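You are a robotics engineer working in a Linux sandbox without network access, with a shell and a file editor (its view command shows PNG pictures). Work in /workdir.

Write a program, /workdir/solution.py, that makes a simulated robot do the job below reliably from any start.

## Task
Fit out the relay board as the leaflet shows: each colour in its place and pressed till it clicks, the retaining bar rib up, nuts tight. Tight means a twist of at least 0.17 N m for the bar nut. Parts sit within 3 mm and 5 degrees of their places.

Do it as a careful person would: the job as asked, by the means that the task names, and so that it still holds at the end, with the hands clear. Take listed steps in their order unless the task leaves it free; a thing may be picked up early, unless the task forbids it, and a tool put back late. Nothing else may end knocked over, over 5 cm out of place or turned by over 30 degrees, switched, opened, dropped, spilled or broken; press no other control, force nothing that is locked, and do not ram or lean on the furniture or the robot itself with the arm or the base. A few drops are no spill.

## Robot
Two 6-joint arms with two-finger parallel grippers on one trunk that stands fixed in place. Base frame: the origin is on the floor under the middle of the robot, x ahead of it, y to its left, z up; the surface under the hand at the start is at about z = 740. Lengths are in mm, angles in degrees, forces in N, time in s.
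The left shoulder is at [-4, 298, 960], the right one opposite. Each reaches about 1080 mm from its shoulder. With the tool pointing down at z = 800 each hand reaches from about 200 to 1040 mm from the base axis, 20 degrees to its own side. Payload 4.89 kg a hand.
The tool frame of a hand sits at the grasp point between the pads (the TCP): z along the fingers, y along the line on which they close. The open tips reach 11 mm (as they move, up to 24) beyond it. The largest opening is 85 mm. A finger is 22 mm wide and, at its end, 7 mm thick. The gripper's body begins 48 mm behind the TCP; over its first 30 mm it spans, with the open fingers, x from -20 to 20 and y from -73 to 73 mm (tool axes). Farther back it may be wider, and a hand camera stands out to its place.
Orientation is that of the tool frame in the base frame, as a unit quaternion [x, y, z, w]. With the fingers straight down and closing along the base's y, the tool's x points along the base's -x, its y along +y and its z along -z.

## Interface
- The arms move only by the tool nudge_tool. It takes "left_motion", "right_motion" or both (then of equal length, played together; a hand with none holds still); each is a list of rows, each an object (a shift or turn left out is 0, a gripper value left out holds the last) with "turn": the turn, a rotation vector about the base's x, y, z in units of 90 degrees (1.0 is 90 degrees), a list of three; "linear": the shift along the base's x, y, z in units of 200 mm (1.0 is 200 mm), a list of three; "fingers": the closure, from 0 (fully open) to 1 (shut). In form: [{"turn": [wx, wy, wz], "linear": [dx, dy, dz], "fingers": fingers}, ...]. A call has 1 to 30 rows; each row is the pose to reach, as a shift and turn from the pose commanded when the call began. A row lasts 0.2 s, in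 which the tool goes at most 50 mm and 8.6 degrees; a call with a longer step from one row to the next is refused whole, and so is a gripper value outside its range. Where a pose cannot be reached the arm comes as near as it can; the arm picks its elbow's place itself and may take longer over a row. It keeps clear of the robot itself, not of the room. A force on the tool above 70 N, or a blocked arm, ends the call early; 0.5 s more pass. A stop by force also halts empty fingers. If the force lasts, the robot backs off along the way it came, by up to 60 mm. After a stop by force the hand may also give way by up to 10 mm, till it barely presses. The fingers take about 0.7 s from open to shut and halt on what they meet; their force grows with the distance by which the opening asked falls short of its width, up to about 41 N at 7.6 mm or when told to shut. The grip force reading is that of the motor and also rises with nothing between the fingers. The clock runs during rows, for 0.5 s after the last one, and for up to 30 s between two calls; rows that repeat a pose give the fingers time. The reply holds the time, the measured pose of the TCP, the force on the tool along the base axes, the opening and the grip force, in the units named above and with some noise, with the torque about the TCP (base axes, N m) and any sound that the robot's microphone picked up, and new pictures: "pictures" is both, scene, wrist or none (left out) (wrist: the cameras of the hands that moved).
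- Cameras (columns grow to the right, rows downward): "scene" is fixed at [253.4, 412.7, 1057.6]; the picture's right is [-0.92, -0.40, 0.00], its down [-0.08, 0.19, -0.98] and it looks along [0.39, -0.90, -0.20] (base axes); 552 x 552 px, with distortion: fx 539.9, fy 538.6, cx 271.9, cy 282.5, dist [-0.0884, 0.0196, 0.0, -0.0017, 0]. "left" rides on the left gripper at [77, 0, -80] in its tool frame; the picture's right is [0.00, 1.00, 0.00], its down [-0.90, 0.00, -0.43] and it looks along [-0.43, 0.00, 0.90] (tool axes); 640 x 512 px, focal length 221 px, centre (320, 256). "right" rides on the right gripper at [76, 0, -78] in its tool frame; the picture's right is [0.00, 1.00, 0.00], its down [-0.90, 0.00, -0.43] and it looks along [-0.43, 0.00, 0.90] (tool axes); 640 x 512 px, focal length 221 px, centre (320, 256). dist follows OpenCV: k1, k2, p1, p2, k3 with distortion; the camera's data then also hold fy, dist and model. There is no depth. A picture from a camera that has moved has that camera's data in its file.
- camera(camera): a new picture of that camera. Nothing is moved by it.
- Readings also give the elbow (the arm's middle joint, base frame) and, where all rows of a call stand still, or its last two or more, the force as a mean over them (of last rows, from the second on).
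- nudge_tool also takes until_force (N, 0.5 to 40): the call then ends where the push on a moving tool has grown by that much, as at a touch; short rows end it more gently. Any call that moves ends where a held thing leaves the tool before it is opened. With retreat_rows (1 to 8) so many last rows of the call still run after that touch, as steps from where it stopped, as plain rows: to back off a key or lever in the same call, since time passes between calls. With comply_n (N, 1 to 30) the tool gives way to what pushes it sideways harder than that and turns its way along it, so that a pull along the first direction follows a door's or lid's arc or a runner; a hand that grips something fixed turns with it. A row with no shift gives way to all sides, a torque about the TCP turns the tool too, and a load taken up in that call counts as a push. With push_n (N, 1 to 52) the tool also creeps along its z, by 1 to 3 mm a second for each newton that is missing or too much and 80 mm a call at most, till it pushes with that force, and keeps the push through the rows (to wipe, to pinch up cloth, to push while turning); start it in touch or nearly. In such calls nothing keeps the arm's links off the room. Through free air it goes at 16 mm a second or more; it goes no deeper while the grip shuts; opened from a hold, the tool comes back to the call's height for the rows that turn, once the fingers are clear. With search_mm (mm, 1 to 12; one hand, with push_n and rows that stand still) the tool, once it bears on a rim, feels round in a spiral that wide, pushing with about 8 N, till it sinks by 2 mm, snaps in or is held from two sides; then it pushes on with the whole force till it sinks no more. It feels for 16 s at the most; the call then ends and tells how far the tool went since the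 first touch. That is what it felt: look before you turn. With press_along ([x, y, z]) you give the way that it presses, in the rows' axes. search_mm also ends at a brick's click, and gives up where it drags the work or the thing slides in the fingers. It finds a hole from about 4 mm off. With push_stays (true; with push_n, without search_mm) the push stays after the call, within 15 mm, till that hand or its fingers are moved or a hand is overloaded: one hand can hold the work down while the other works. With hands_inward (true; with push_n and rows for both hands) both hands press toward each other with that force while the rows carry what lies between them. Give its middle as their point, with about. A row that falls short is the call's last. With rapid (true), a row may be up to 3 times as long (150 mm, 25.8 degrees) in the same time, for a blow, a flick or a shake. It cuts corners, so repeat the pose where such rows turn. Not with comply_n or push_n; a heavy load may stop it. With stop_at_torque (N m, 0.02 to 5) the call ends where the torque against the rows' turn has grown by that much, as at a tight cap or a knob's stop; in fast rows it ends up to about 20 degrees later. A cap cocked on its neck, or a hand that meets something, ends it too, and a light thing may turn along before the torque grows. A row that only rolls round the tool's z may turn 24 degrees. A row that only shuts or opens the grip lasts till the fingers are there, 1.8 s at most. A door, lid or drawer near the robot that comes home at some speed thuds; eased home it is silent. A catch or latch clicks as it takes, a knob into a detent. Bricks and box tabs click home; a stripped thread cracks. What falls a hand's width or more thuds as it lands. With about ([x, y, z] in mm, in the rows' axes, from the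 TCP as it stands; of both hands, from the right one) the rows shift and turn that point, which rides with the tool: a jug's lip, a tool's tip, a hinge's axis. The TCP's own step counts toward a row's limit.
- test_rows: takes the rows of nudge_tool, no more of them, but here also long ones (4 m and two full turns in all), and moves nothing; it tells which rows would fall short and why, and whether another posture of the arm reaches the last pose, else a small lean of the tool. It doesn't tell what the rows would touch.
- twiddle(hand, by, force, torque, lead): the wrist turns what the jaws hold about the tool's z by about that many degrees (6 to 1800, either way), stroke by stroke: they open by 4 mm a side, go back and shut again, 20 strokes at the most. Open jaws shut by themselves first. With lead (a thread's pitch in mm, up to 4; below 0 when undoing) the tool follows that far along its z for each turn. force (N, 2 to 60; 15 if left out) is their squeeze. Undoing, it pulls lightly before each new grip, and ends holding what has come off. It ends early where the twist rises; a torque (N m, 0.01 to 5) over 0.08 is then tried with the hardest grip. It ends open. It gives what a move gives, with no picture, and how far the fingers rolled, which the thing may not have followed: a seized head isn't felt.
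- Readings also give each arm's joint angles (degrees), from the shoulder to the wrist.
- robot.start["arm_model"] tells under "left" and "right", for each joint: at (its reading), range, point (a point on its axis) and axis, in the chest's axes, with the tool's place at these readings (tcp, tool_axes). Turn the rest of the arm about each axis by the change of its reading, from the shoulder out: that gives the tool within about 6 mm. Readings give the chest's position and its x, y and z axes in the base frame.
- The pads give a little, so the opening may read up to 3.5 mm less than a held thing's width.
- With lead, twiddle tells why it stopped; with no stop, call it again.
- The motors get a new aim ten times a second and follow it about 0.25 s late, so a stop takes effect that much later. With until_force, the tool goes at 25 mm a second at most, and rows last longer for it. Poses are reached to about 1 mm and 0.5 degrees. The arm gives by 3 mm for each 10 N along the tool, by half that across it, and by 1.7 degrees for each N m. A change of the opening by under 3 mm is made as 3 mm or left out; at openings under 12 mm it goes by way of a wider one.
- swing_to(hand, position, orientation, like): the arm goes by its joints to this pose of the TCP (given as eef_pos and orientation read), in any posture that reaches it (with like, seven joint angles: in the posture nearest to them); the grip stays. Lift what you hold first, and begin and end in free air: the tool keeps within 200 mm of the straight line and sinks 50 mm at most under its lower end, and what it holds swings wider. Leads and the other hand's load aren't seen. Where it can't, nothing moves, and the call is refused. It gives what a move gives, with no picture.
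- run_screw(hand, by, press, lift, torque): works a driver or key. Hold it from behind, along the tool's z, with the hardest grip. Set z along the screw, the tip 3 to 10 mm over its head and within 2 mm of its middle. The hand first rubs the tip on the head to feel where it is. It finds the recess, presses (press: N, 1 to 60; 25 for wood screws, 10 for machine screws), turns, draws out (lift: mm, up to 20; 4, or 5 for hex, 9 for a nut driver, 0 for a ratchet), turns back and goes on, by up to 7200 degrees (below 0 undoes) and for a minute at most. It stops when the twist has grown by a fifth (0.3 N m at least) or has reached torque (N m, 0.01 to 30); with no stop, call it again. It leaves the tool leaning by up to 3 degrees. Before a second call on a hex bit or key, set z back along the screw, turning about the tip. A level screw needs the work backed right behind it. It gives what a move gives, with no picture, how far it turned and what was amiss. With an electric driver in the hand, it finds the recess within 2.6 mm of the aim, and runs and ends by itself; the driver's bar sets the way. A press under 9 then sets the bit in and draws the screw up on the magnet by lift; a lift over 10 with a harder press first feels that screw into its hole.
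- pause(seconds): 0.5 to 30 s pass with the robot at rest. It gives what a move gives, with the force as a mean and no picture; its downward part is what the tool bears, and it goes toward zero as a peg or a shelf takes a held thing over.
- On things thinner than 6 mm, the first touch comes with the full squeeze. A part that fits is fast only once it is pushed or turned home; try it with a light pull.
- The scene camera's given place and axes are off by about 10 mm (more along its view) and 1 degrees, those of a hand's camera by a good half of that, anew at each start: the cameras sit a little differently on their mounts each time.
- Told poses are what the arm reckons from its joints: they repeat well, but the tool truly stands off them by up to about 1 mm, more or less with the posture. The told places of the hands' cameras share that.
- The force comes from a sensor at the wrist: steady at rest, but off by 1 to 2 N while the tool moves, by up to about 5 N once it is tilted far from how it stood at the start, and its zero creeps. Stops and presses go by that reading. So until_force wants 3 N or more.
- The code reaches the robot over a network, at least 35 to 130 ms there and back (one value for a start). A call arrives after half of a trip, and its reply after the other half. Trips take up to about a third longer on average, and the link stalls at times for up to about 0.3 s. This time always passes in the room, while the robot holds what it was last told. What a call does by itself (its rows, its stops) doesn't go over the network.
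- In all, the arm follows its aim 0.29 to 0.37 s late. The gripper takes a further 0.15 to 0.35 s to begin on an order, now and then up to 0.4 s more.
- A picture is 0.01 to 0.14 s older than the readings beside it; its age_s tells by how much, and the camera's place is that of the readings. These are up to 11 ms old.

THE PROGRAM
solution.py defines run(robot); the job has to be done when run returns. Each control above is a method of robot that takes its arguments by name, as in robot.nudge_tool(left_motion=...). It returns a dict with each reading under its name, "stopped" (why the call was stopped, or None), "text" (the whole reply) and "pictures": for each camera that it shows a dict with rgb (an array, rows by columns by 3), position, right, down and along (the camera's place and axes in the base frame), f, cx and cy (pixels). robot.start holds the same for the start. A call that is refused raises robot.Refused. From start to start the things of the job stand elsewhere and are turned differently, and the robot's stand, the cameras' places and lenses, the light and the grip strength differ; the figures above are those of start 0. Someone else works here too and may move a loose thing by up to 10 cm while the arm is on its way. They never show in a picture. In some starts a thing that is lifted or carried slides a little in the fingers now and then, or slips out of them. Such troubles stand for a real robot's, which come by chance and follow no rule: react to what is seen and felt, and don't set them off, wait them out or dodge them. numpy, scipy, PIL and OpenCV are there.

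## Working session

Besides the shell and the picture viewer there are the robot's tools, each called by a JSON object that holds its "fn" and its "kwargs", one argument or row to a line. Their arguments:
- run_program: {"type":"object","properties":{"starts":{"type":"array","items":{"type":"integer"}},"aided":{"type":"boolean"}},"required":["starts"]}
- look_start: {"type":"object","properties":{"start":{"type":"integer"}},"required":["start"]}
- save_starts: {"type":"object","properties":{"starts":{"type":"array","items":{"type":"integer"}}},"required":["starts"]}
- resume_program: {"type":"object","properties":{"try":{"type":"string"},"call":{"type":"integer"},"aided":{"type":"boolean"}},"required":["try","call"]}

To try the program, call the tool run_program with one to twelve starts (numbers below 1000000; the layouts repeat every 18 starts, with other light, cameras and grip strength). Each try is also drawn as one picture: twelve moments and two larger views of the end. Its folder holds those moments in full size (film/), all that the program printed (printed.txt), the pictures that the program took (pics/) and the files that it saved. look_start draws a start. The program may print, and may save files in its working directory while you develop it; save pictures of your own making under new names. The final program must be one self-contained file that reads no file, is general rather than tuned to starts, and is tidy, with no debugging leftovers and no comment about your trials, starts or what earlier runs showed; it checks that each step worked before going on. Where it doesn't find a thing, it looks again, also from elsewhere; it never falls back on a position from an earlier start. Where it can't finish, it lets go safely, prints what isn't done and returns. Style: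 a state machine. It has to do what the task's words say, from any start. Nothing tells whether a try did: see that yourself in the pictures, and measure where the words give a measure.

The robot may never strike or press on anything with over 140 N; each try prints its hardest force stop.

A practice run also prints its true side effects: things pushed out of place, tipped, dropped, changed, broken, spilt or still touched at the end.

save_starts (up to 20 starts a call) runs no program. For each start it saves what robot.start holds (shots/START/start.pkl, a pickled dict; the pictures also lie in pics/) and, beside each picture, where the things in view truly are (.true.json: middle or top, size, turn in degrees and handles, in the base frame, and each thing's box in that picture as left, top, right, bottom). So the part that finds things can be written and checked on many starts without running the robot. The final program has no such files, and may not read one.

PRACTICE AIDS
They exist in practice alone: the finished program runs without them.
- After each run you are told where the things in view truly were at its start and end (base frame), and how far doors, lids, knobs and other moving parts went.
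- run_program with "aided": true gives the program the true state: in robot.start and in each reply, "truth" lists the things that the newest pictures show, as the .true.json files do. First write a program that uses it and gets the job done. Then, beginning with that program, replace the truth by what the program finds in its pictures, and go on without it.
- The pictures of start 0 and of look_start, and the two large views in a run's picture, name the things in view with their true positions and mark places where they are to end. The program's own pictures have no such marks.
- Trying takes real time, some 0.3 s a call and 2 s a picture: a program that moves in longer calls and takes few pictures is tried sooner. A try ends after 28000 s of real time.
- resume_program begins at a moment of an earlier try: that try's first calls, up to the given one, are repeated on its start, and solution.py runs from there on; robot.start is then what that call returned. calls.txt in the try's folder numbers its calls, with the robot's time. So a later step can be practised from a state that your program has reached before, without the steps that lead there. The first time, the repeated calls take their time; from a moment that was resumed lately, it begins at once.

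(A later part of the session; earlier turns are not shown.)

```bash
cd /workdir; cat dev/src/65_grips.py
```

```text
# ------------------------------------------------------------------------------------- grips
# A grip is the pose of the tool in the frame of the part that it holds.

HOVER = 48.0             # how far above a grip the hand stops to look
ROOMY, NARROW, TIGHT = (8.0, 3.0), (5.0, 2.0), (3.0, 1.0)    # gap to each pad, and margin round it
IN_SOCKET = (4.0, 1.5)


class Grips(NamedTuple):
    poses: np.ndarray
    widths: np.ndarray       # between the pads
    tips: np.ndarray         # the corners of the fingertips
    costs: np.ndarray

    def only(self, some):
        return Grips(*(values[some] for values in self))

    def over_table(self, pose):
        """Which grips keep the hand off the table with the part in a pose over it, and their costs then."""
        body = np.vstack([np.vstack(solid) for solid in body_solids(0) + [camera_solid()]])
        tools = pose @ self.poses
        able = (place(pose, self.tips)[..., 2].min(1) > 2.2) & (lean(tools) < 72)
        able[able] = (tools[able, 2, :3] @ body.T).min(1) + tools[able, 2, 3] > 6.5
        return able, self._replace(costs=self.costs + (lean(tools) / 30) ** 2).only(able)


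def faces_of(kind):
    """The pairs of faces by which a part can be held: a frame between them, with y along the
    line on which the fingers close, the faces' half extents along its x and z, and their gap."""
    x, y, top = kind.size
    body, half = shift(z=(kind.grip_from + top) / 2), (top - kind.grip_from) / 2
    if kind.round:
        return [(body @ turn(Z, angle), 4.0, half, y) for angle in range(0, 360, 15)]
    if kind is BAR:
        rib, edges = (body, half, y), (shift(z=5) @ turn(X, 180), 5.0, BAR_WIDTH)
        flats = [(shift(z=top / 2) @ turn(X, angle), y / 2, top) for angle in (90, 270)]
        return [(shift(along) @ face @ turn(Z, angle), 11.0, half, gap)
                for face, half, gap in [rib, edges] + flats
                for along in range(-45, 46, 15) for angle in (0, 180)]
    return ([(body @ turn(Z, angle), x / 2, half, y) for angle in (0, 180)]
            + [(body @ turn(Z, angle), y / 2, half, x) for angle in (90, 270)]
            + [(shift(z=top / 2) @ turn(X, angle), x / 2 - 2, y / 2 - 2, top + 0.5)
               for angle in (90, 270)])


@functools.cache
def grips_of(kind):
    """Every grip in which enough of the pads bears on a part."""
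    groups = []
    tilt, aside, depth = grid(np.arange(0.0, 360, 5), (-19, -14, -9, -6, -3, 0, 3, 6, 9, 14, 19),
                              np.arange(-12, 22, 1.0))
    tips = turn(Y, tilt) @ shift(aside, 0, depth)
    for face, half_x, half_z, width in faces_of(kind):
        x, z = grid(*[(np.arange(8) - 3.5) / 4 * min(half, 22) for half in (half_x, half_z)])
        on_pad = place(invert(tips), np.c_[x, 0 * x, z])
        covered = ((abs(on_pad[..., 0]) < 11) & (on_pad[..., 2] < 0)).mean(1)
        area = 4 * min(half_x, 22) * min(half_z, 22)
        bearing = np.minimum(covered * area / min(area, 330), 1)
        corners = place(tips, rectangle(11, width / 2 + 7.5))
        good = bearing > 0.28
        if kind is BAR:
            good &= (corners[..., 2].min(1) > 1 - half_z) & (abs(tilt - 180) <= 30)
        costs = (25 * (1 - bearing) ** 2 + 0.25 * abs(aside) + 0.1 * abs(origin(face)[0])
                 + 4 * (width > kind.size[1] + 1))
        groups.append((face @ tips[good] @ shift(z=-tip_reach(width)), np.full(good.sum(), width),
                       place(face, corners[good]), costs[good]))
    return Grips(*map(np.concatenate, zip(*groups)))


def fitting_grips(kind):
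    """The grips, straight from above, in which a part is fitted."""
    return kind.turns @ shift(z=kind.tips + tip_reach(kind.size[1])) @ DOWN


def tipping_grips(progress):
    """Where the shut fingers are on the bar as it lay rib down, when they begin to tip it (0) and
    when they have done (1): their edge bears on the plate beside the rib, and follows it round."""
    path = shift(0, 20.5 + 10 * progress, 9 * progress - tip_reach(0))
    return np.concatenate([BAR.turns @ path @ turn(Z, angle) for angle in (90, -90)])


def ways_to_rest(kind, pose):
    """How a part that lies in a pose may be let go on the table, the handiest way first."""
    if kind is BAR:
        return [kind.standing(turn(X, roll)) for roll in (0, 55, 180)]   # from 55 it settles rib up
    rests = [rest for rest, _ in kind.rests]
    if pose[2, 2] < -0.5 and len(rests) > 2:
        rests[1] = shift(z=3) @ kind.standing(turn(Y, -100))             # it settles on its side
    return rests


def onward_grips(kind, rest):
    """Grips in which a part that rests in a given way is easily fitted or turned, and their width."""
    x, y, top = kind.size
    if kind is BAR:
        upright = invert(rest) @ kind.rests[0][0]
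        return (upright @ fitting_grips(kind), y) if rest[2, 2] > 0 else (tipping_grips(1), 0.0)
    if rest[2, 2] > 0.9:
        return fitting_grips(kind)[::4 if kind.round else 1], y
    if rest[2, 2] < -0.9:
        tips, width = kind.turns[::4 if kind.round else 1] @ shift(z=top - 10.5) @ turn(Y, -45), y
    else:
        thickness, width = (x, y) if abs(rest[2, 0]) > 0.7 else (y, x)
        upper_side = turn(Z, [math.degrees(math.atan2(rest[2, 1], rest[2, 0]))])
        tips = upper_side @ shift(7.5 - thickness / 2, 0, top / 2 + 1) @ turn(Y, -120)
    return tips @ shift(z=-tip_reach(width)), width


def lean(poses):
    """How far tools are from pointing straight down."""
    return np.degrees(np.arccos(np.clip(-poses[..., 2, 2], -1, 1)))


def effort(arm, poses, start):
    """A cost for going to poses from a given one, and for straining the arm there."""
    joints, good, _ = arm.solve(poses)
    travel = abs(joints - arm.solve(start)[0]) @ [0.03, 0.03, 0.03, 0.02, 0.02, 0.012]
    spare = np.minimum(joints - arm.limits[:, 0], arm.limits[:, 1] - joints)
    return np.where(good, travel + 5 * ramp(spare, 18, 0).sum(-1), np.inf)


def admitted(costs, admits, limit=1):
    """The indices of the cheapest few candidates that pass a test."""
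    order, passed = np.argsort(costs)[:np.isfinite(costs).sum()], []
    for start in range(0, len(order), 150):
        some = order[start:start + 150]
        passed += list(some[admits(some)])
        if len(passed) >= limit:
            break
    return passed[:limit]


def hover(tools, height=HOVER):
    """Poses above those of a grip; the way down keeps the part between the fingers."""
    across = tools[..., :3, 1]
    up = unit(Z - across * across[..., 2:])
    return shift(*np.moveaxis(height * up, -1, 0)) @ tools


@dataclass
class Plan:
    """How to take a part, and where to put it: in its place, or on the table for another grip."""
    grip: np.ndarray
    width: float
    room: tuple
    rest: np.ndarray         # how the part is to stand on the table, if it goes there
    target: np.ndarray
    final: bool
    stroke: np.ndarray = None        # if the part is only tipped: where the shut fingers go from the grip

    @property
    def opening(self):
        return self.width + 2 * self.room[0]


class Planner:
    """Finds grips for one part, and spots to put it down, among everything else."""

    def __init__(self, arm, space, kind):
        self.arm, self.space, self.kind = arm, space, kind

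    def takes(self, tools, width, room):
        """Which tool poses leave room to come down open, to shut and to look from above."""
        opening, margin = width + 2 * room[0], room[1]
        good = self.space.admits(self.arm, tools, opening, margin)
        good[good] = self.space.admits(self.arm, tools[good], width, margin)
        for rise in (0, 35):
            good[good] = self.space.admits(self.arm, shift(z=rise) @ hover(tools[good]), opening, margin)
        return good

    def plan(self, pose, goal, rooms):
        """The shortest way on for a part; without a goal it is only moved aside."""
        ways = [functools.partial(self.by_way_of_table, pose, rest) for rest in ways_to_rest(self.kind, pose)]
        if goal is not None:
            rib_down = self.kind is BAR and pose[2, 2] < 0
            ways.insert(0, functools.partial(self.tipping, pose) if rib_down
                        else functools.partial(self.direct, pose, goal))
        return next(filter(None, (way(room) for way in ways for room in rooms)), None)

    def direct(self, pose, goal, room):
        grips, width = fitting_grips(self.kind), self.kind.size[1]
        tools = pose @ grips
        costs = effort(self.arm, tools, self.arm.pose)
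        costs[lean(tools) > (9 if self.kind is BAR else 3)] = np.inf
        for k in admitted(costs, lambda some: self.takes(tools[some], width, room), 3):
            target = self.fitting_pose(goal, grips[k], tools[k])
            if target is not None:
                return Plan(grips[k], width, room, self.kind.rests[0][0], target, True)
        return None

    def fitting_pose(self, goal, grip, start):
        """Of the like poses of a part in its place, the one that suits a grip best."""
        targets = goal @ self.kind.turns
        tools = targets @ grip
        costs = effort(self.arm, tools, start)
        if self.kind is NUT:         # the wrist needs room to roll either way
            costs += abs(self.arm.solve(tools)[0][:, 5]) / 10
        if self.kind is PILLAR:      # no finger is to come between it and a relay
            costs += 60 * abs(tools[:, :3, 1] @ goal[:3, 1])
        best = admitted(costs, lambda some: self.takes(tools[some], self.kind.size[1], IN_SOCKET))
        return targets[best[0]] if best else None

    def tipping(self, pose, room):
        """A plan to tip the bar onto its side, where it lies rib down on bare table."""
        grips, ends = tipping_grips(0), pose @ tipping_grips(1)
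        if lean(ends[0]) > 6 or BAR.middle(pose)[2] > self.space.level + 10:
            return None
        sides = np.sign(origin(grips)[:, 1])
        targets = pose @ shift(0, 11 * sides, 3) @ turn(X, 61 * sides)
        costs = effort(self.arm, ends, self.arm.pose)
        costs[self.space.room(place(targets, BAR.shape.surface))[0] < 2 * room[1]] = np.inf
        for k in admitted(costs, lambda some: self.takes(ends[some], 0, room)
                          & self.takes(pose @ grips[some], 0, room)):
            return Plan(grips[k], 0.0, (0.0, room[1]), None, targets[k], False, invert(pose) @ ends[k])
        return None

    def askew(self, pose):
        """A plan in which the fingers come down askew to a part, and turn it square as they shut."""
        middle = shift(*self.kind.middle(pose))
        for angle in (0, 4, -4, 8, -8, 12, -12, 16, -16, 21, -21):
            squared = middle @ turn(Z, angle) @ invert(middle) @ pose
            plan = self.plan(squared, None, [(2 + abs(angle) / 6, TIGHT[1])])
            if plan:
                back = invert(squared) @ pose
                return replace(plan, grip=invert(back) @ plan.grip, rest=plan.rest @ back,
                               target=plan.target @ back)
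        return None

    def by_way_of_table(self, pose, rest, room):
        _, grips = grips_of(self.kind).over_table(shift(z=-self.space.level) @ pose)
        rests = rest @ self.kind.turns[:1 if abs(rest[2, 2]) > 0.9 else None]
        slopes = abs(rests[:, 2, :3] @ grips.poses[:, :3, 1].T)          # of the line between the pads
        way, pick = np.nonzero(slopes < (0.7 if self.kind is BAR else 0.1))
        able, (poses, widths, _, costs) = grips.only(pick).over_table(rests[way])
        rests, tools = rests[way[able]], pose @ poses
        costs += effort(self.arm, tools, self.arm.pose)

        def takes(some):
            good = np.zeros(len(some), bool)
            for width in np.unique(widths[some]):
                same = widths[some] == width
                good[same] = self.takes(tools[some[same]], width, room)
            return good

        for _ in range(8):
            best = admitted(costs, takes)
            if not best:
                return None
            rest, grip, width = rests[best[0]], poses[best[0]], widths[best[0]]
            target = self.spot(rest, grip, width, pose @ grip)
            if target is not None:
                return Plan(grip, width, room, rest, target, False)
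            alike = abs((rests @ poses - rest @ grip)[:, :3, :3]).max((1, 2)) < 0.01
            costs[alike | (costs < costs[best[0]])] = np.inf
        return None

    def spot(self, rest, grip, width, start):
        """A pose on bare table for a held part, from which it can be taken on."""
        kind, space = self.kind, self.space
        next_grips, next_width = onward_grips(kind, rest)
        x, y, yaw = grid(np.arange(-200.0, 180, 20), np.arange(-400.0, 400, 20), np.arange(0.0, 360, 15))
        poses = space.table @ shift(x, y) @ turn(Z, yaw) @ rest
        room, inland = space.room(place(poses, kind.shape.probes if kind is BAR else kind.shape.corners))
        poses, room, inland = (some[(room > 12) & (inland > 32)] for some in (poses, room, inland))
        costs = (effort(self.arm, poses @ grip, start) + 12 * ramp(room, 42, 12) + 10 * ramp(inland, 120, 32)
                 + np.min([effort(self.arm, poses @ g, start) for g in next_grips], 0)
                 + length(origin(poses) - origin(start)) / 50
                 + length(origin(poses) - origin(space.table)) / 120)

        def takes(some):
            good = self.takes(poses[some] @ grip, width, ROOMY)
            good[good] = np.any([self.takes(poses[some[good]] @ g, next_width, ROOMY) for g in next_grips], 0)
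            return good

        best = admitted(costs, takes)
        return poses[best[0]] if best else None
```

```bash
cd /workdir; cat dev/src/70_bench.py
```

```text
# ------------------------------------------------------------------------------------- bench

@dataclass(eq=False)
class Part:
    kind: Kind
    colour: str
    pose: np.ndarray
    flat: bool = False       # it is known to rest flat on the table
    fitted: bool = False
    views: list = field(default_factory=list)     # close views of it as it lies now

    def __str__(self):
        return f'{self.colour} {self.kind.name}'

    @property
    def middle(self):
        return self.kind.middle(self.pose)

    def offset(self, pose):
        """How far the part's corners are from those of a pose."""
        corners = self.kind.shape.corners
        return length(place(pose, corners) - place(self.pose, corners)).max()


def blind_space(board, arm):
    """The room that can be counted on before the table is mapped: round the board, and as far to
    the side as the arm stands already."""
    behind = np.arange(MAP_SIZE[0]) + MAP_LOW[0] - 165
    heights = np.clip(behind * LEAFLET_SLOPE, 70, UNSEEN).astype(np.int16)
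    links = place(invert(board), arm.solve(arm.pose)[2])
    hand = place(invert(board) @ arm.pose, hand_points(FULL_OPENING)[1])
    wall = min(-435, links[:, 1].min() - 50, hand[:, 1].min() - 17)
    return Space(board @ shift(z=-BOARD_HEIGHT), np.tile(heights[:, None], MAP_SIZE[1]), (wall, 5000))


class Bench:
    """What is known of the board, the table and the parts, and the moves that rely on it."""

    def __init__(self, arm, board):
        self.arm, self.board = arm, board
        self.palette = self.map = self.held = None
        self.parts = []
        self.clutter = np.zeros(MAP_SIZE, bool)      # where things stand that are no parts
        self.touched = np.zeros(MAP_SIZE, bool)      # where the fingers have met something: slivers count

    @property
    def table(self):
        return self.board @ shift(z=-BOARD_HEIGHT)

    @property
    def level(self):
        return origin(self.table)[2]

    @property
    def resting(self):
        return [part for part in self.parts if part is not self.held]

    @property
    def loose(self):
        return [part for part in self.resting if not part.fitted]

    # the map

    def outline(self, part, margin):
        return footprint(place(invert(self.table) @ part.pose, part.kind.shape.corners), margin)

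    def around(self, spot, radius):
        return footprint(place(invert(self.table), spot + circle(radius)))

    def known_heights(self, without=()):
        """The heights of the board and of the parts."""
        heights = np.zeros(MAP_SIZE, np.int16)
        paint(heights, BOARD_SHAPE, shift(z=BOARD_HEIGHT))
        for part in self.resting:
            if part not in without:
                paint(heights, part.kind.shape, invert(self.table) @ part.pose)
        return heights

    def other_heights(self):
        """The heights of everything else, less the slivers that known things hide from view."""
        covered = footprint(rectangle(*BOARD_HALF), 3)
        for part in self.resting:
            covered |= self.outline(part, 3)
        heights = np.minimum(self.map.heights, self.map.ceiling) * ~covered
        fringe = cv2.dilate(covered.astype(np.uint8), disc(12)) > 0
        return np.select([self.touched, fringe], [heights, cv2.morphologyEx(heights, cv2.MORPH_OPEN, disc(4))],
                         cv2.morphologyEx(heights, cv2.MORPH_OPEN, disc(2)))

    def space(self, without=()):
        """The room for the arm, perhaps as if some parts were not there."""
        if self.map is None:
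            return blind_space(self.board, self.arm)
        heights = np.maximum(self.other_heights(), self.known_heights(without))
        return Space(self.table, heights, self.map.walls, self.map.open_top)

    def ground(self):
        """What a fallen part may lie on: the table, the board and the fitted parts."""
        heights = np.zeros(MAP_SIZE, np.int16)
        paint(heights, SLAB, shift(z=BOARD_HEIGHT))
        for part in self.parts:
            if part.fitted:
                paint(heights, part.kind.shape, invert(self.table) @ part.pose)
        return Space(self.table, cv2.erode(heights, disc(2)), self.map.walls)

    def planner(self, part, without=()):
        return Planner(self.arm, self.space([part, *without]), part.kind)

    def draw_map(self, views):
        self.palette = Palette(views, self.board)
        self.map = TableMap(self.table)
        self.notice(*views)
        self.map.find_bounds()

    def notice(self, *views):
        """Take views into the map."""
        known = self.known_heights()
        for view in views:
            view.palette = self.palette
            if self.map is not None and self.held is None:
                self.map.update(view, known)

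    def notice_touch(self):
        """Take into the map that the fingers have met something, until it is seen not to be so."""
        self.touched |= self.around(origin(self.arm.pose), 55)
        for tip, _ in finger_solids(self.arm.opening)[::2]:
            corners = place(invert(self.table) @ self.arm.pose, tip)
            under = footprint(corners, 2)
            self.map.heights[under] = np.maximum(self.map.heights[under], corners[:, 2].min() + 2)

    # the parts

    def missing(self):
        """How many parts of each kind and colour are not accounted for."""
        return (collections.Counter((step.kind, step.colour) for step in leaflet())
                - collections.Counter((part.kind, part.colour) for part in self.parts))

    def vacant(self, where):
        """Those cells of the map in which a missing part could lie."""
        where = where & self.map.open_top & ~self.clutter
        for part in self.loose:
            where &= ~self.outline(part, 1)
        return where

    def enrol(self, part, where):
        """Take a part into the list if it lies in those cells of the map."""
        if (self.around(part.middle, 1) & where).any():
            self.parts.append(part)

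    def take_stock(self, views):
        """Find the bar, and the parts that rest flat on the table."""
        where = ~footprint(rectangle(*BOARD_HALF))
        self.retrieve(views, BAR, 'metal', self.map.open_top, 0.0)
        for (kind, colour), count in self.missing().items():
            vacant = self.vacant(where)
            for pose in [] if kind is BAR else find_flat(views, self.table, kind, colour, vacant, count):
                self.enrol(Part(kind, colour, pose, flat=True), vacant)
        if not self.missing():
            self.clutter = cv2.dilate(self.other_heights(), disc(3)) > 0

    def retrieve(self, views, kind, colour, where, doubt):
        """Look through views for a part, however it lies, and tell whether it was found."""
        if not views:
            return False
        count, ground = len(self.parts), self.ground()
        self.screen(views, colour)
        if kind is BAR:
            where = self.map.open_top
            pose, rating = find_bar(views, ground, where)
        else:
            where = self.vacant(where)
            pose, rating = find_stray(views, ground, kind, colour, where)
        if rating > kind.rating - doubt:
            self.enrol(Part(kind, colour, pose), where)
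        return len(self.parts) > count

    def screen(self, views, colour, subject=None):
        """Let views know which fitted parts stand in the way, or have the colour that is sought."""
        for view in views:
            view.hide_behind([(part.kind.shape, part.pose, part.colour == colour)
                              for part in self.parts if part.fitted and part is not subject])
        return views

    def forget(self, part):
        """Strike off a part that is not where it was; its place counts as taken till seen bare."""
        if part is self.held:
            self.held = None
        else:
            paint(self.map.heights, part.kind.shape, invert(self.table) @ part.pose)
        self.parts.remove(part)

    def pick_up(self, part):
        near = self.outline(part, 12)
        self.map.heights[near] = self.other_heights()[near]
        self.held = part

    def put_down(self, pose):
        part, self.held = self.held, None
        part.pose, part.flat, part.views = pose, False, []

    # moves

    def go(self, pose, opening=None, load=None, look=True):
        """Go to a pose by a free way, and look from there."""
        openings = {round(self.arm.opening), round(opening or self.arm.opening)}
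        way = route(self.arm, self.space(), self.arm.pose, pose, openings, load)
        if way is None:
            raise Trouble('there is no free way')
        view = self.arm.follow(way, opening, look)
        if look:
            self.notice(view)
        return view

    def look_at(self, target, distance, yaw=0.0, pitch=0.0):
        """A view of a place, from about the given side of the board, as a list of one or none."""
        arm, space = self.arm, self.space()
        poses, distances, yaws, pitches, rolls = viewpoints(
            arm, target, distance + np.array([0, 50, 110]), np.arange(-180.0, 180, 15),
            pitch + np.array([0, 10, 20, 30, 45]), (0, 15, -15, 30, -30))
        costs = (abs(pitches - pitch) + abs(rolls) + abs(wrap(yaws - yaw - heading(self.board))) / 4
                 + (distances - distance) / 2)
        for k in admitted(costs, lambda some: space.admits(arm, poses[some], FULL_OPENING, 12), 6):
            if route(arm, space, arm.pose, poses[k], {round(arm.opening), FULL_OPENING}) is not None:
                return [self.go(poses[k], FULL_OPENING)]
        return []

    def look_round(self, target, distance):
        """Views of a place from three sides."""
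        return [view for yaw, pitch in ((0, 0), (75, 15), (-75, 15))
                for view in self.look_at(target, distance, yaw, pitch)]

    def look_over(self, yaw=0.0):
        """Views of the table all round the board."""
        spots = ((-130, 0), (-130, 250), (10, 270), (140, 250), (150, 0), (140, -250), (10, -270),
                 (-130, -250))
        return [view for x, y in spots for view in self.look_at(
            origin(self.table @ shift(x, y)), 280, yaw, 10 * (x > 100))]
```

```bash
cd /workdir; cat dev/src/80_job.py
```

```text
# --------------------------------------------------------------------------- the state machine

OUTLOOKS = ((25, 0), (20, 25), (20, -25), (35, 0), (5, 0))       # pitch and yaw of a hand that seeks the board
SEARCH_WIDTHS = (3, 5)   # of the spirals in which a way in is felt for
PLUG_PUSHES = (20, 30, 40)       # N, tried in turn till a plug has snapped in
NUT_LEAD, NUT_THREAD = 1.0, 6.0  # how far a nut goes in one turn, and in all
NUT_TORQUE = 0.33        # N m asked of the wrist, which leaves well over the 0.17 that is due
SETBACKS, STATES = 14, 200       # allowed for each step


class Job:
    """Each state is a method that does its share and returns the next state, or None."""

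    def __init__(self, robot):
        self.robot = robot
        self.arms = [Arm(robot, hand) for hand in ('right', 'left')]
        self.overviews = [arm.view() for arm in self.arms]
        self.ruled_out = []      # places that seemed to hold what was sought, and did not
        self.views = []
        self.todo = leaflet()
        self.bench = self.arm = self.part = self.plan = None
        self.setbacks = self.vain_searches = self.states = 0

    def run(self):
        state = self.find_board
        while state:
            self.states += 1
            if self.setbacks > SETBACKS or self.states > STATES:
                state = self.withdraw
            try:
                state = state()
            except Exception as trouble:     # a refused call or any other fault is a setback too
                print(f'{state.__name__}: {trouble}')
                state = self.after_setback(state)
        for step in self.todo:
            print('not done:', step)

    def after_setback(self, state):
        self.setbacks += 1
        if state == self.withdraw:
            return None
        return self.recover if self.bench and self.bench.parts else self.look_about

    @property
    def step(self):
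        return self.todo[0]

    @property
    def goal(self):
        return self.bench.board @ self.step.place

    @property
    def doubt(self):
        """How far a sighting's rating may fall short; it grows while a part cannot be found."""
        return min(0.2 + 0.07 * self.vain_searches, 0.45)

    @property
    def holding(self):
        return -4 < self.arm.opening - self.plan.width < 2.5

    @property
    def held_pose(self):
        return self.arm.pose @ invert(self.plan.grip)

    @property
    def height(self):
        """How far the held part is above its target."""
        return origin(self.held_pose)[2] - origin(self.plan.target)[2]

    def above_target(self, height):
        """The pose of the tool that has the held part so far above its target."""
        return shift(z=height) @ self.plan.target @ self.plan.grip

    # getting to know the bench

    def find_board(self):
        """Find the board in the hands' pictures, and take the arm that is nearer to it."""
        board, match = guess_board(self.overviews, (650, 0), 750, TABLE_LEVEL + BOARD_HEIGHT, 5.0)
        if match < max(0.7 - 0.04 * self.setbacks, 0.55):
            raise Trouble('the board is not plain to see yet')
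        self.arms.sort(key=lambda arm: length(origin(board) - arm.shoulder))
        self.bench = Bench(self.arm, board @ turn(Z, 180 * (board[:3, 0] @ origin(board) < 0)))
        return self.park_other_arm

    def look_about(self):
        """Look ahead with both hands; one that stands far out to the side is drawn in for that."""
        pitch, yaw = OUTLOOKS[(self.setbacks - 1) % len(OUTLOOKS)]
        level = TABLE_LEVEL + 350
        for arm in self.arms:
            x, y, z = origin(arm.pose)
            arm.move(shift(z=max(level - z, 0)) @ arm.pose, 30)
            outlook = shift(x, np.clip(y, -480, 480), level) @ turn(Z, yaw) @ turn(Y, -pitch) @ DOWN
            self.overviews.append(arm.move(outlook, 30, look=True))
        return self.find_board

    def park_other_arm(self):
        """Draw the arm that is farther from the board out of the way."""
        idle = self.arms[1]
        for x, y in ((380, 420), (330, 330), (380, 200)):
            parked = shift(x, -y * idle.side, TABLE_LEVEL + 310) @ DOWN
            way = route(idle, blind_space(self.bench.board, idle), idle.pose, parked, [FULL_OPENING])
            if way is not None:
                idle.follow(way)
                break
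        return self.confirm_board

    def confirm_board(self):
        """Make sure of the board by its sockets."""
        bench = self.bench
        for yaw in (0, 60, -60):
            for view in bench.look_at(origin(bench.board), 260, yaw):
                board, sockets = board_near(view, bench.board)
                if sockets >= 5:
                    bench.board, self.views = board, [view]
                    return self.calibrate_camera
                self.overviews.append(view)
        raise Trouble('the sockets were not seen')

    def calibrate_camera(self):
        """Find how the camera sits on the hand, by looking at the sockets from all sides."""
        bench, boards = self.bench, [self.bench.board]
        for yaw, pitch in ((-80, 20), (-140, 0), (0, 22), (0, -20), (80, 20), (130, 0)):
            for view in bench.look_at(origin(bench.board), 205, yaw, pitch):
                board, sockets = best_fit([board_near(view, bench.board), board_in_view(view, bench.board, 24)])
                if sockets >= 4 and length(turn_between(board, bench.board)) < 5:
                    self.views.append(view)
                    boards.append(board)
        sides = np.array([view.tool[:2, 1] for view in self.views])
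        if len(sides) < 4 or (sides @ sides.T).min() > 0.3:
            raise Trouble('the sockets were not seen from enough sides')
        self.arm.mount, bench.board = calibrate(self.views, boards, self.arm.mount)
        return self.map_table

    def map_table(self):
        """Look the table over, feel its level, and find the parts."""
        bench, arm = self.bench, self.arm
        views = self.views + bench.look_over()
        bench.draw_map(views)
        level = self.feel_table() + BOARD_HEIGHT
        arm.mount, bench.board = calibrate(views, [bench.board] * len(views), arm.mount, level)
        bench.draw_map(views)
        bench.take_stock(views)
        self.views, self.setbacks = [], 0
        return self.choose

    def feel_table(self):
        """The table's level, by a touch of the shut fingers on a bare spot near the board."""
        bench, arm, space = self.bench, self.arm, self.bench.space()
        x, y, yaw = grid(np.arange(-200.0, 180, 10), np.arange(-300.0, 300, 10), (0, 90, -90))
        tools = bench.table @ shift(x, y, tip_reach(0) + 2) @ turn(Z, yaw) @ DOWN
        room, inland = space.room(origin(tools)[:, None])
        costs = np.hypot(x, y) + abs(yaw) / 3 + 300 * ramp(np.minimum(room, inland - 20), 32, 12)
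        for k in admitted(costs, lambda some: Planner(arm, space, None).takes(tools[some], 0, ROOMY)):
            bench.go(hover(tools[k]), 1, look=False)
            arm.feel(hover(tools[k], 5), 4, 6)
            met = arm.feel(hover(tools[k], -8), 0.5, 3.5)
            level = origin(arm.pose)[2] - tip_reach(0)
            arm.move(hover(tools[k]))
            if met and abs(level - bench.level) < 4:
                return level
        return bench.level

    # choosing and finding the next part

    def choose(self):
        """Decide which part to take next, and how."""
        self.part = None
        if not self.todo:
            return self.withdraw
        bench, step = self.bench, self.step
        parts = [part for part in bench.loose if (part.kind, part.colour) == (step.kind, step.colour)]
        parts.sort(key=lambda part: length(part.middle - origin(self.goal)))
        if not parts:
            return self.search
        circuit = footprint(rectangle(*CIRCUIT_HALF))
        on_board = [part for part in bench.loose if (bench.outline(part, 0) & circuit).any()]
        choices = [(part, self.goal if part in parts else None) for part in on_board or parts]
        for part, goal in choices:
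            if (part.flat or part.views) and self.adopt(part, goal, (ROOMY, NARROW)):
                return self.approach
            if not part.views:
                self.part = part
                return self.study
        for part, goal in choices:
            if self.adopt(part, goal, (TIGHT,)):
                return self.approach
        self.part = choices[0][0]
        return self.make_room

    def adopt(self, part, goal, rooms, away_from=None):
        """Make a plan for a part, and tell whether there is one."""
        self.part, planner = part, self.bench.planner(part)
        if away_from:
            planner.space.open_top = planner.space.open_top & ~self.bench.around(away_from.middle, 110)
        for pose in part.kind.readings(part.pose):
            self.plan = planner.plan(pose, goal, rooms)
            if self.plan:
                part.pose = pose
                return True
        return False

    def make_room(self):
        """Free a part that the hand cannot get at: move its neighbours away, or take it askew."""
        bench, hemmed = self.bench, self.part
        near = [part for part in bench.loose
                if part is not hemmed and (bench.outline(part, 0) & bench.around(hemmed.middle, 110)).any()]
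        if not bench.planner(hemmed, near).plan(hemmed.pose, None, (TIGHT,)):
            self.plan = bench.planner(hemmed).askew(hemmed.pose)
            if self.plan:
                return self.approach
        for part in sorted(near, key=lambda part: length(part.middle - hemmed.middle)):
            if self.adopt(part, None, (ROOMY, NARROW, TIGHT), hemmed):
                return self.approach if part.flat or part.views else self.study
        self.part = hemmed
        raise Trouble(f'there is no way to take the {hemmed}')

    def study(self):
        """Look at the part closely from three sides, and fit it afresh."""
        bench, part, ground = self.bench, self.part, self.bench.ground()
        part.views = bench.screen(bench.look_round(part.middle, 240 if part.kind is BAR else 195), part.colour)
        if not part.views:
            raise Trouble(f'the {part} cannot be looked at')
        if part.kind is BAR:
            pose, rating = fit_bar(part.views, part.pose, ground)
        else:
            sighting = (part.views, part.kind, part.colour)
            pose, rating = fit_flat(*sighting, np.r_[part.middle[:2], bench.level])
            slanted = best_fit([fit_freely(*sighting, part.middle, ground),
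                                refine_freely(*sighting, part.pose, 2, 8, ground)])
            on_table = ground.clearance(place(pose, part.kind.shape.probes)) > -1
            part.flat = on_table and rating > slanted[1] - 0.07
            pose, rating = (pose, rating) if part.flat else slanted
        another = any(length(other.middle - part.kind.middle(pose)) < 10 for other in bench.loose if other is not part)
        if another or rating < part.kind.rating - self.doubt:
            self.ruled_out.append(part.middle)
            raise Trouble(f'the {part} is not where it seemed to be')
        part.pose = pose
        return self.choose

    def search(self):
        """Look for a part round where it was last known to be, and then all over the table."""
        bench, lost = self.bench, self.part
        if lost in bench.loose:
            bench.forget(lost)
        sought, self.part = lost or self.step, None
        if not bench.missing()[sought.kind, sought.colour]:
            return self.choose
        where = bench.map.open_top.copy()
        for spot in self.ruled_out[-3:]:
            where &= ~bench.around(spot, 12)
        if lost:
            spot = np.r_[lost.middle[:2], bench.level + BOARD_HEIGHT]
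            if bench.retrieve(bench.look_round(spot, 250), lost.kind, lost.colour,
                              where & bench.around(spot, 190), self.doubt):
                return self.choose
        yaw = (0, 50, -50)[self.vain_searches % 3]
        if bench.retrieve(bench.look_over(yaw) + bench.look_round(origin(bench.board), 230),
                          sought.kind, sought.colour, where, self.doubt):
            return self.choose
        self.vain_searches += 1
        self.ruled_out = []
        raise Trouble(f'the {sought.colour} {sought.kind.name} is not to be seen')

    # handling a part

    def approach(self):
        """Go above the grip, and make sure by a picture that the part lies as it should."""
        bench, part, plan = self.bench, self.part, self.plan
        views = bench.screen([bench.go(hover(part.pose @ plan.grip), plan.opening)], part.colour)
        if part.flat:
            pose, _ = refine_flat(views, part.kind, part.colour, part.pose, 2, 4)
        else:
            pose, _ = refine_freely(views + part.views, part.kind, part.colour, part.pose, 1, 2.5, bench.ground())
        match, moved = Match(views[0], part.kind, part.colour, pose), part.offset(pose)
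        allowance = self.doubt + 0.1 if part.views else 0.1
        unlike = match.share > 0.3 and match(pose) < part.kind.rating - allowance
        if not part.views and (unlike or moved > 4.5):
            return self.study
        if unlike:
            self.ruled_out.append(part.middle)
            raise Trouble(f'the {part} is not where it was')
        tools, part.pose = np.array([part.pose, pose]) @ plan.grip, pose
        free = bench.planner(part).takes(tools, plan.width, (plan.room[0], TIGHT[1]))
        if moved < 6 and (free[1] or free[0] and moved < 3):
            return self.take if plan.stroke is None else self.tip_over
        return self.choose

    def tip_over(self):
        """Tip the bar, which lies rib down, onto its side with the shut fingers."""
        arm, part, plan = self.arm, self.part, self.plan
        tool = part.pose @ plan.grip
        if arm.feel(hover(tool, 5), 4, 6):
            raise Trouble(f'the fingers met something above the {part}')
        arm.feel(hover(tool, -2), 0.5, 3)
        arm.feel(part.pose @ plan.stroke, 1, 20)
        self.bench.pick_up(part)
        self.bench.put_down(plan.target)
        arm.move(hover(arm.pose), 10)
        return self.choose

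    def take(self):
        """Come down round the part, shut the fingers and lift."""
        arm, part, plan = self.arm, self.part, self.plan
        tool = part.pose @ plan.grip
        arm.move(hover(tool, HOVER - 8), 6)
        arm.feel(tool, 2.5, 5)
        miss = place(invert(tool), origin(arm.pose)[None])[0]
        if length(miss) > 3.5:
            self.bench.notice_touch()
            raise Trouble(f'the fingers met something beside the {part}')
        arm.set_fingers(0)
        if not self.holding:
            opening = arm.opening
            arm.set_fingers(plan.opening)
            raise Trouble(f'the fingers shut to {opening:.0f} mm, not on the {part}')
        plan.grip = plan.grip @ shift(miss[0], 0, miss[2])
        self.bench.pick_up(part)
        arm.move(hover(tool), 8)
        return self.carry

    def carry(self):
        """Bring the part above its target."""
        part, plan = self.part, self.plan
        height = max(HOVER, self.step.entry + 20) if plan.final else HOVER
        self.bench.go(self.above_target(height), load=place(invert(plan.grip), part.kind.shape.surface),
                      look=False)
        self.make_sure_of_hold()
        if not plan.final:
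            return self.set_down
        return {NUT: self.start_nut, PILLAR: self.slip_on, BAR: self.slip_on}.get(part.kind, self.plug_in)

    def make_sure_of_hold(self):
        if not self.holding:
            raise Trouble(f'the {self.part} has left the fingers')

    def set_down(self):
        """Lower the part till it touches the table, and let go."""
        for height, step, force in ((8, 4, 6), (-6, 0.5, 3), (-20, 0.5, 3)):
            if self.arm.feel(self.above_target(height), step, force):
                break
        if self.height > 14:
            raise Trouble('the spot on the table is not free')
        square = abs(self.plan.rest[2, :3]).max() > 0.999
        as_planned = abs(self.height) < 3.5 and not self.setbacks
        self.let_go(self.plan.target, ROOMY[0])
        self.part.flat = square and as_planned and self.part.kind is not BAR
        return self.choose

    def let_go(self, pose, gap):
        self.arm.set_fingers(self.plan.width + 2 * gap)
        self.bench.put_down(pose)
        self.arm.move(hover(self.arm.pose), 10)

    # fitting a part

    def lower_to_entry(self):
        """Lower the part from above its socket or stud till it meets that, or is a little way in."""
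        arm, entry = self.arm, self.step.entry
        if self.height < entry + 5:
            arm.move(shift(z=entry + 8 - self.height) @ arm.pose, 5)
        if not arm.feel(self.above_target(entry + 6), 4, 6):
            arm.feel(self.above_target(entry - 8), 0.6, 4)

    def plug_in(self):
        """Feel a plug into its socket, hold it upright there and push it in."""
        arm = self.arm
        arm.heard_snap = False
        for width in SEARCH_WIDTHS:
            self.lower_to_entry()
            arm.feel_round(width, 8)
            self.make_sure_of_hold()
            entered = self.height < RIM_HEIGHT - 1.8
            if entered or arm.heard_snap:
                break
        upright = shift(*origin(self.held_pose) - origin(self.plan.target)) @ self.above_target(0)
        arm.move(upright)
        arm.feel(shift(z=-35) @ upright, 1.2, PLUG_PUSHES[0] + 4)
        if not entered and not arm.heard_snap:
            raise Trouble(f'the {self.step} did not go in')
        self.let_go(self.plan.target, IN_SOCKET[0])
        self.part.fitted = arm.heard_snap
        return self.press_home

    def press_home(self):
        """Press on a plug's top with the shut fingers, so that it has snapped in and sits square."""
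        arm, part, grip = self.arm, self.part, self.plan.grip
        top = part.pose @ shift(*Z * (part.kind.size[2] + tip_reach(0)) - origin(grip)) @ grip
        arm.set_fingers(1)
        met = arm.feel(shift(z=6) @ top, 4, 6) or arm.feel(shift(z=-4) @ top, 0.8, 4)
        for force in PLUG_PUSHES if met else ():
            arm.feel(shift(z=-32) @ top, 1.1, force)
            if arm.heard_snap:
                break
        part.fitted = met and arm.heard_snap
        arm.move(shift(z=35) @ top)
        if not part.fitted:
            raise Trouble(f'the {self.step} did not snap in')
        return self.check

    def slip_on(self):
        """Feel a pillar or the bar over the studs, and push it down to its seat."""
        arm, entry = self.arm, self.step.entry
        for width in SEARCH_WIDTHS:
            self.lower_to_entry()
            if self.height < entry - 7:
                arm.feel(self.above_target(-2), 2, 4)
            if self.height > 1.5:
                arm.feel_round(width, 12)
            if 1.5 < self.height < entry - 4:
                arm.feel(shift(z=-self.height - 20) @ arm.pose, 1.2, 22)
            self.make_sure_of_hold()
            if self.height < 2.5:
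                self.let_go(self.plan.target, IN_SOCKET[0])
                self.part.fitted = True
                return self.check
        raise Trouble(f'the {self.step} did not go down')

    def start_nut(self):
        """Feel a nut onto its stud, where it sinks as far as its thread begins."""
        for width in SEARCH_WIDTHS:
            self.lower_to_entry()
            if self.height > self.step.entry - 4:
                self.arm.feel_round(width, 8)
            self.make_sure_of_hold()
            if self.height < self.step.entry - 3:
                return self.tighten
        raise Trouble(f'the {self.step} did not go on')

    def tighten(self):
        """Run the nut down its stud until the twist rises; take it off again if it will not seat."""
        arm = self.arm
        tight, run_down = False, 0.0
        while not tight and run_down < 1.7 * NUT_THREAD:
            tight, angle = arm.twiddle(1080, NUT_TORQUE, NUT_LEAD)
            run_down += max(angle, 90) / 360 * NUT_LEAD
        if tight and (run_down > NUT_THREAD - 1 or self.height < 1.5):
            self.let_go(self.plan.target, IN_SOCKET[0] + 2)
            self.part.fitted = True
            return self.check
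        for _ in range(4):
            if not self.holding:
                arm.twiddle(-1080, 2 * NUT_TORQUE, -NUT_LEAD)
        raise Trouble(f'the {self.step} did not seat')

    def check(self):
        """Make sure by pictures that the part stays in its place."""
        bench, part = self.bench, self.part

        def in_place(views):
            pose, rating = refine_flat(bench.screen(views, part.colour, part), part.kind, part.colour,
                                       part.pose, 1, 0, 5)
            return rating > 0.5 and part.offset(pose) < 5

        view = self.arm.move(self.arm.pose, look=True)
        bench.notice(view)
        if not in_place([view]) and not in_place(bench.look_round(part.middle, 210)):
            part.fitted = False
            raise Trouble(f'the {self.step} has not stayed there')
        return self.tick_off

    def tick_off(self):
        """Count the step as done."""
        print('done:', self.todo.pop(0))
        self.ruled_out, self.arm.missed = [], []
        self.setbacks = self.vain_searches = self.states = 0
        return self.choose

    # setbacks

    def recover(self):
        """Back off after a setback, and go on from how things are then."""
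        bench, arm = self.bench, self.arm
        arm.read(self.robot.pause(seconds=1))
        if bench.held and not self.holding:
            self.part.pose = self.held_pose
            bench.forget(self.part)
        rise = max(bench.level + 110 - origin(arm.pose)[2], 0)
        if rise > 1:
            arm.move(hover(arm.pose, rise), 8)
        if self.part and self.part.fitted:
            return self.tick_off
        return self.put_aside if bench.held else self.search if self.todo else self.withdraw

    def put_aside(self):
        """Find a spot on the table for a part that cannot go where it was meant to."""
        bench, part, plan = self.bench, self.part, self.plan
        if not plan.final:
            taken = footprint(place(invert(bench.table) @ plan.target, part.kind.shape.corners), 15)
            bench.map.heights[taken] = PILLAR.size[2]
        target = bench.planner(part).spot(plan.rest, plan.grip, plan.width, self.arm.pose)
        if target is None:
            raise Trouble(f'there is no spot for the {part}')
        plan.target, plan.final = target, False
        return self.carry

    def withdraw(self):
        """Let go of anything that is still held, on whatever is below it, and take the hand away."""
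        bench, arm = self.bench, self.arm
        if bench is None:
            return None
        if bench.held:
            arm.feel(shift(z=bench.level - origin(arm.pose)[2]) @ arm.pose, 4, 4)
            self.let_go(self.held_pose, NARROW[0])
        bench.look_at(origin(bench.board), 330)
        return None


def run(robot):
    Job(robot).run()
```

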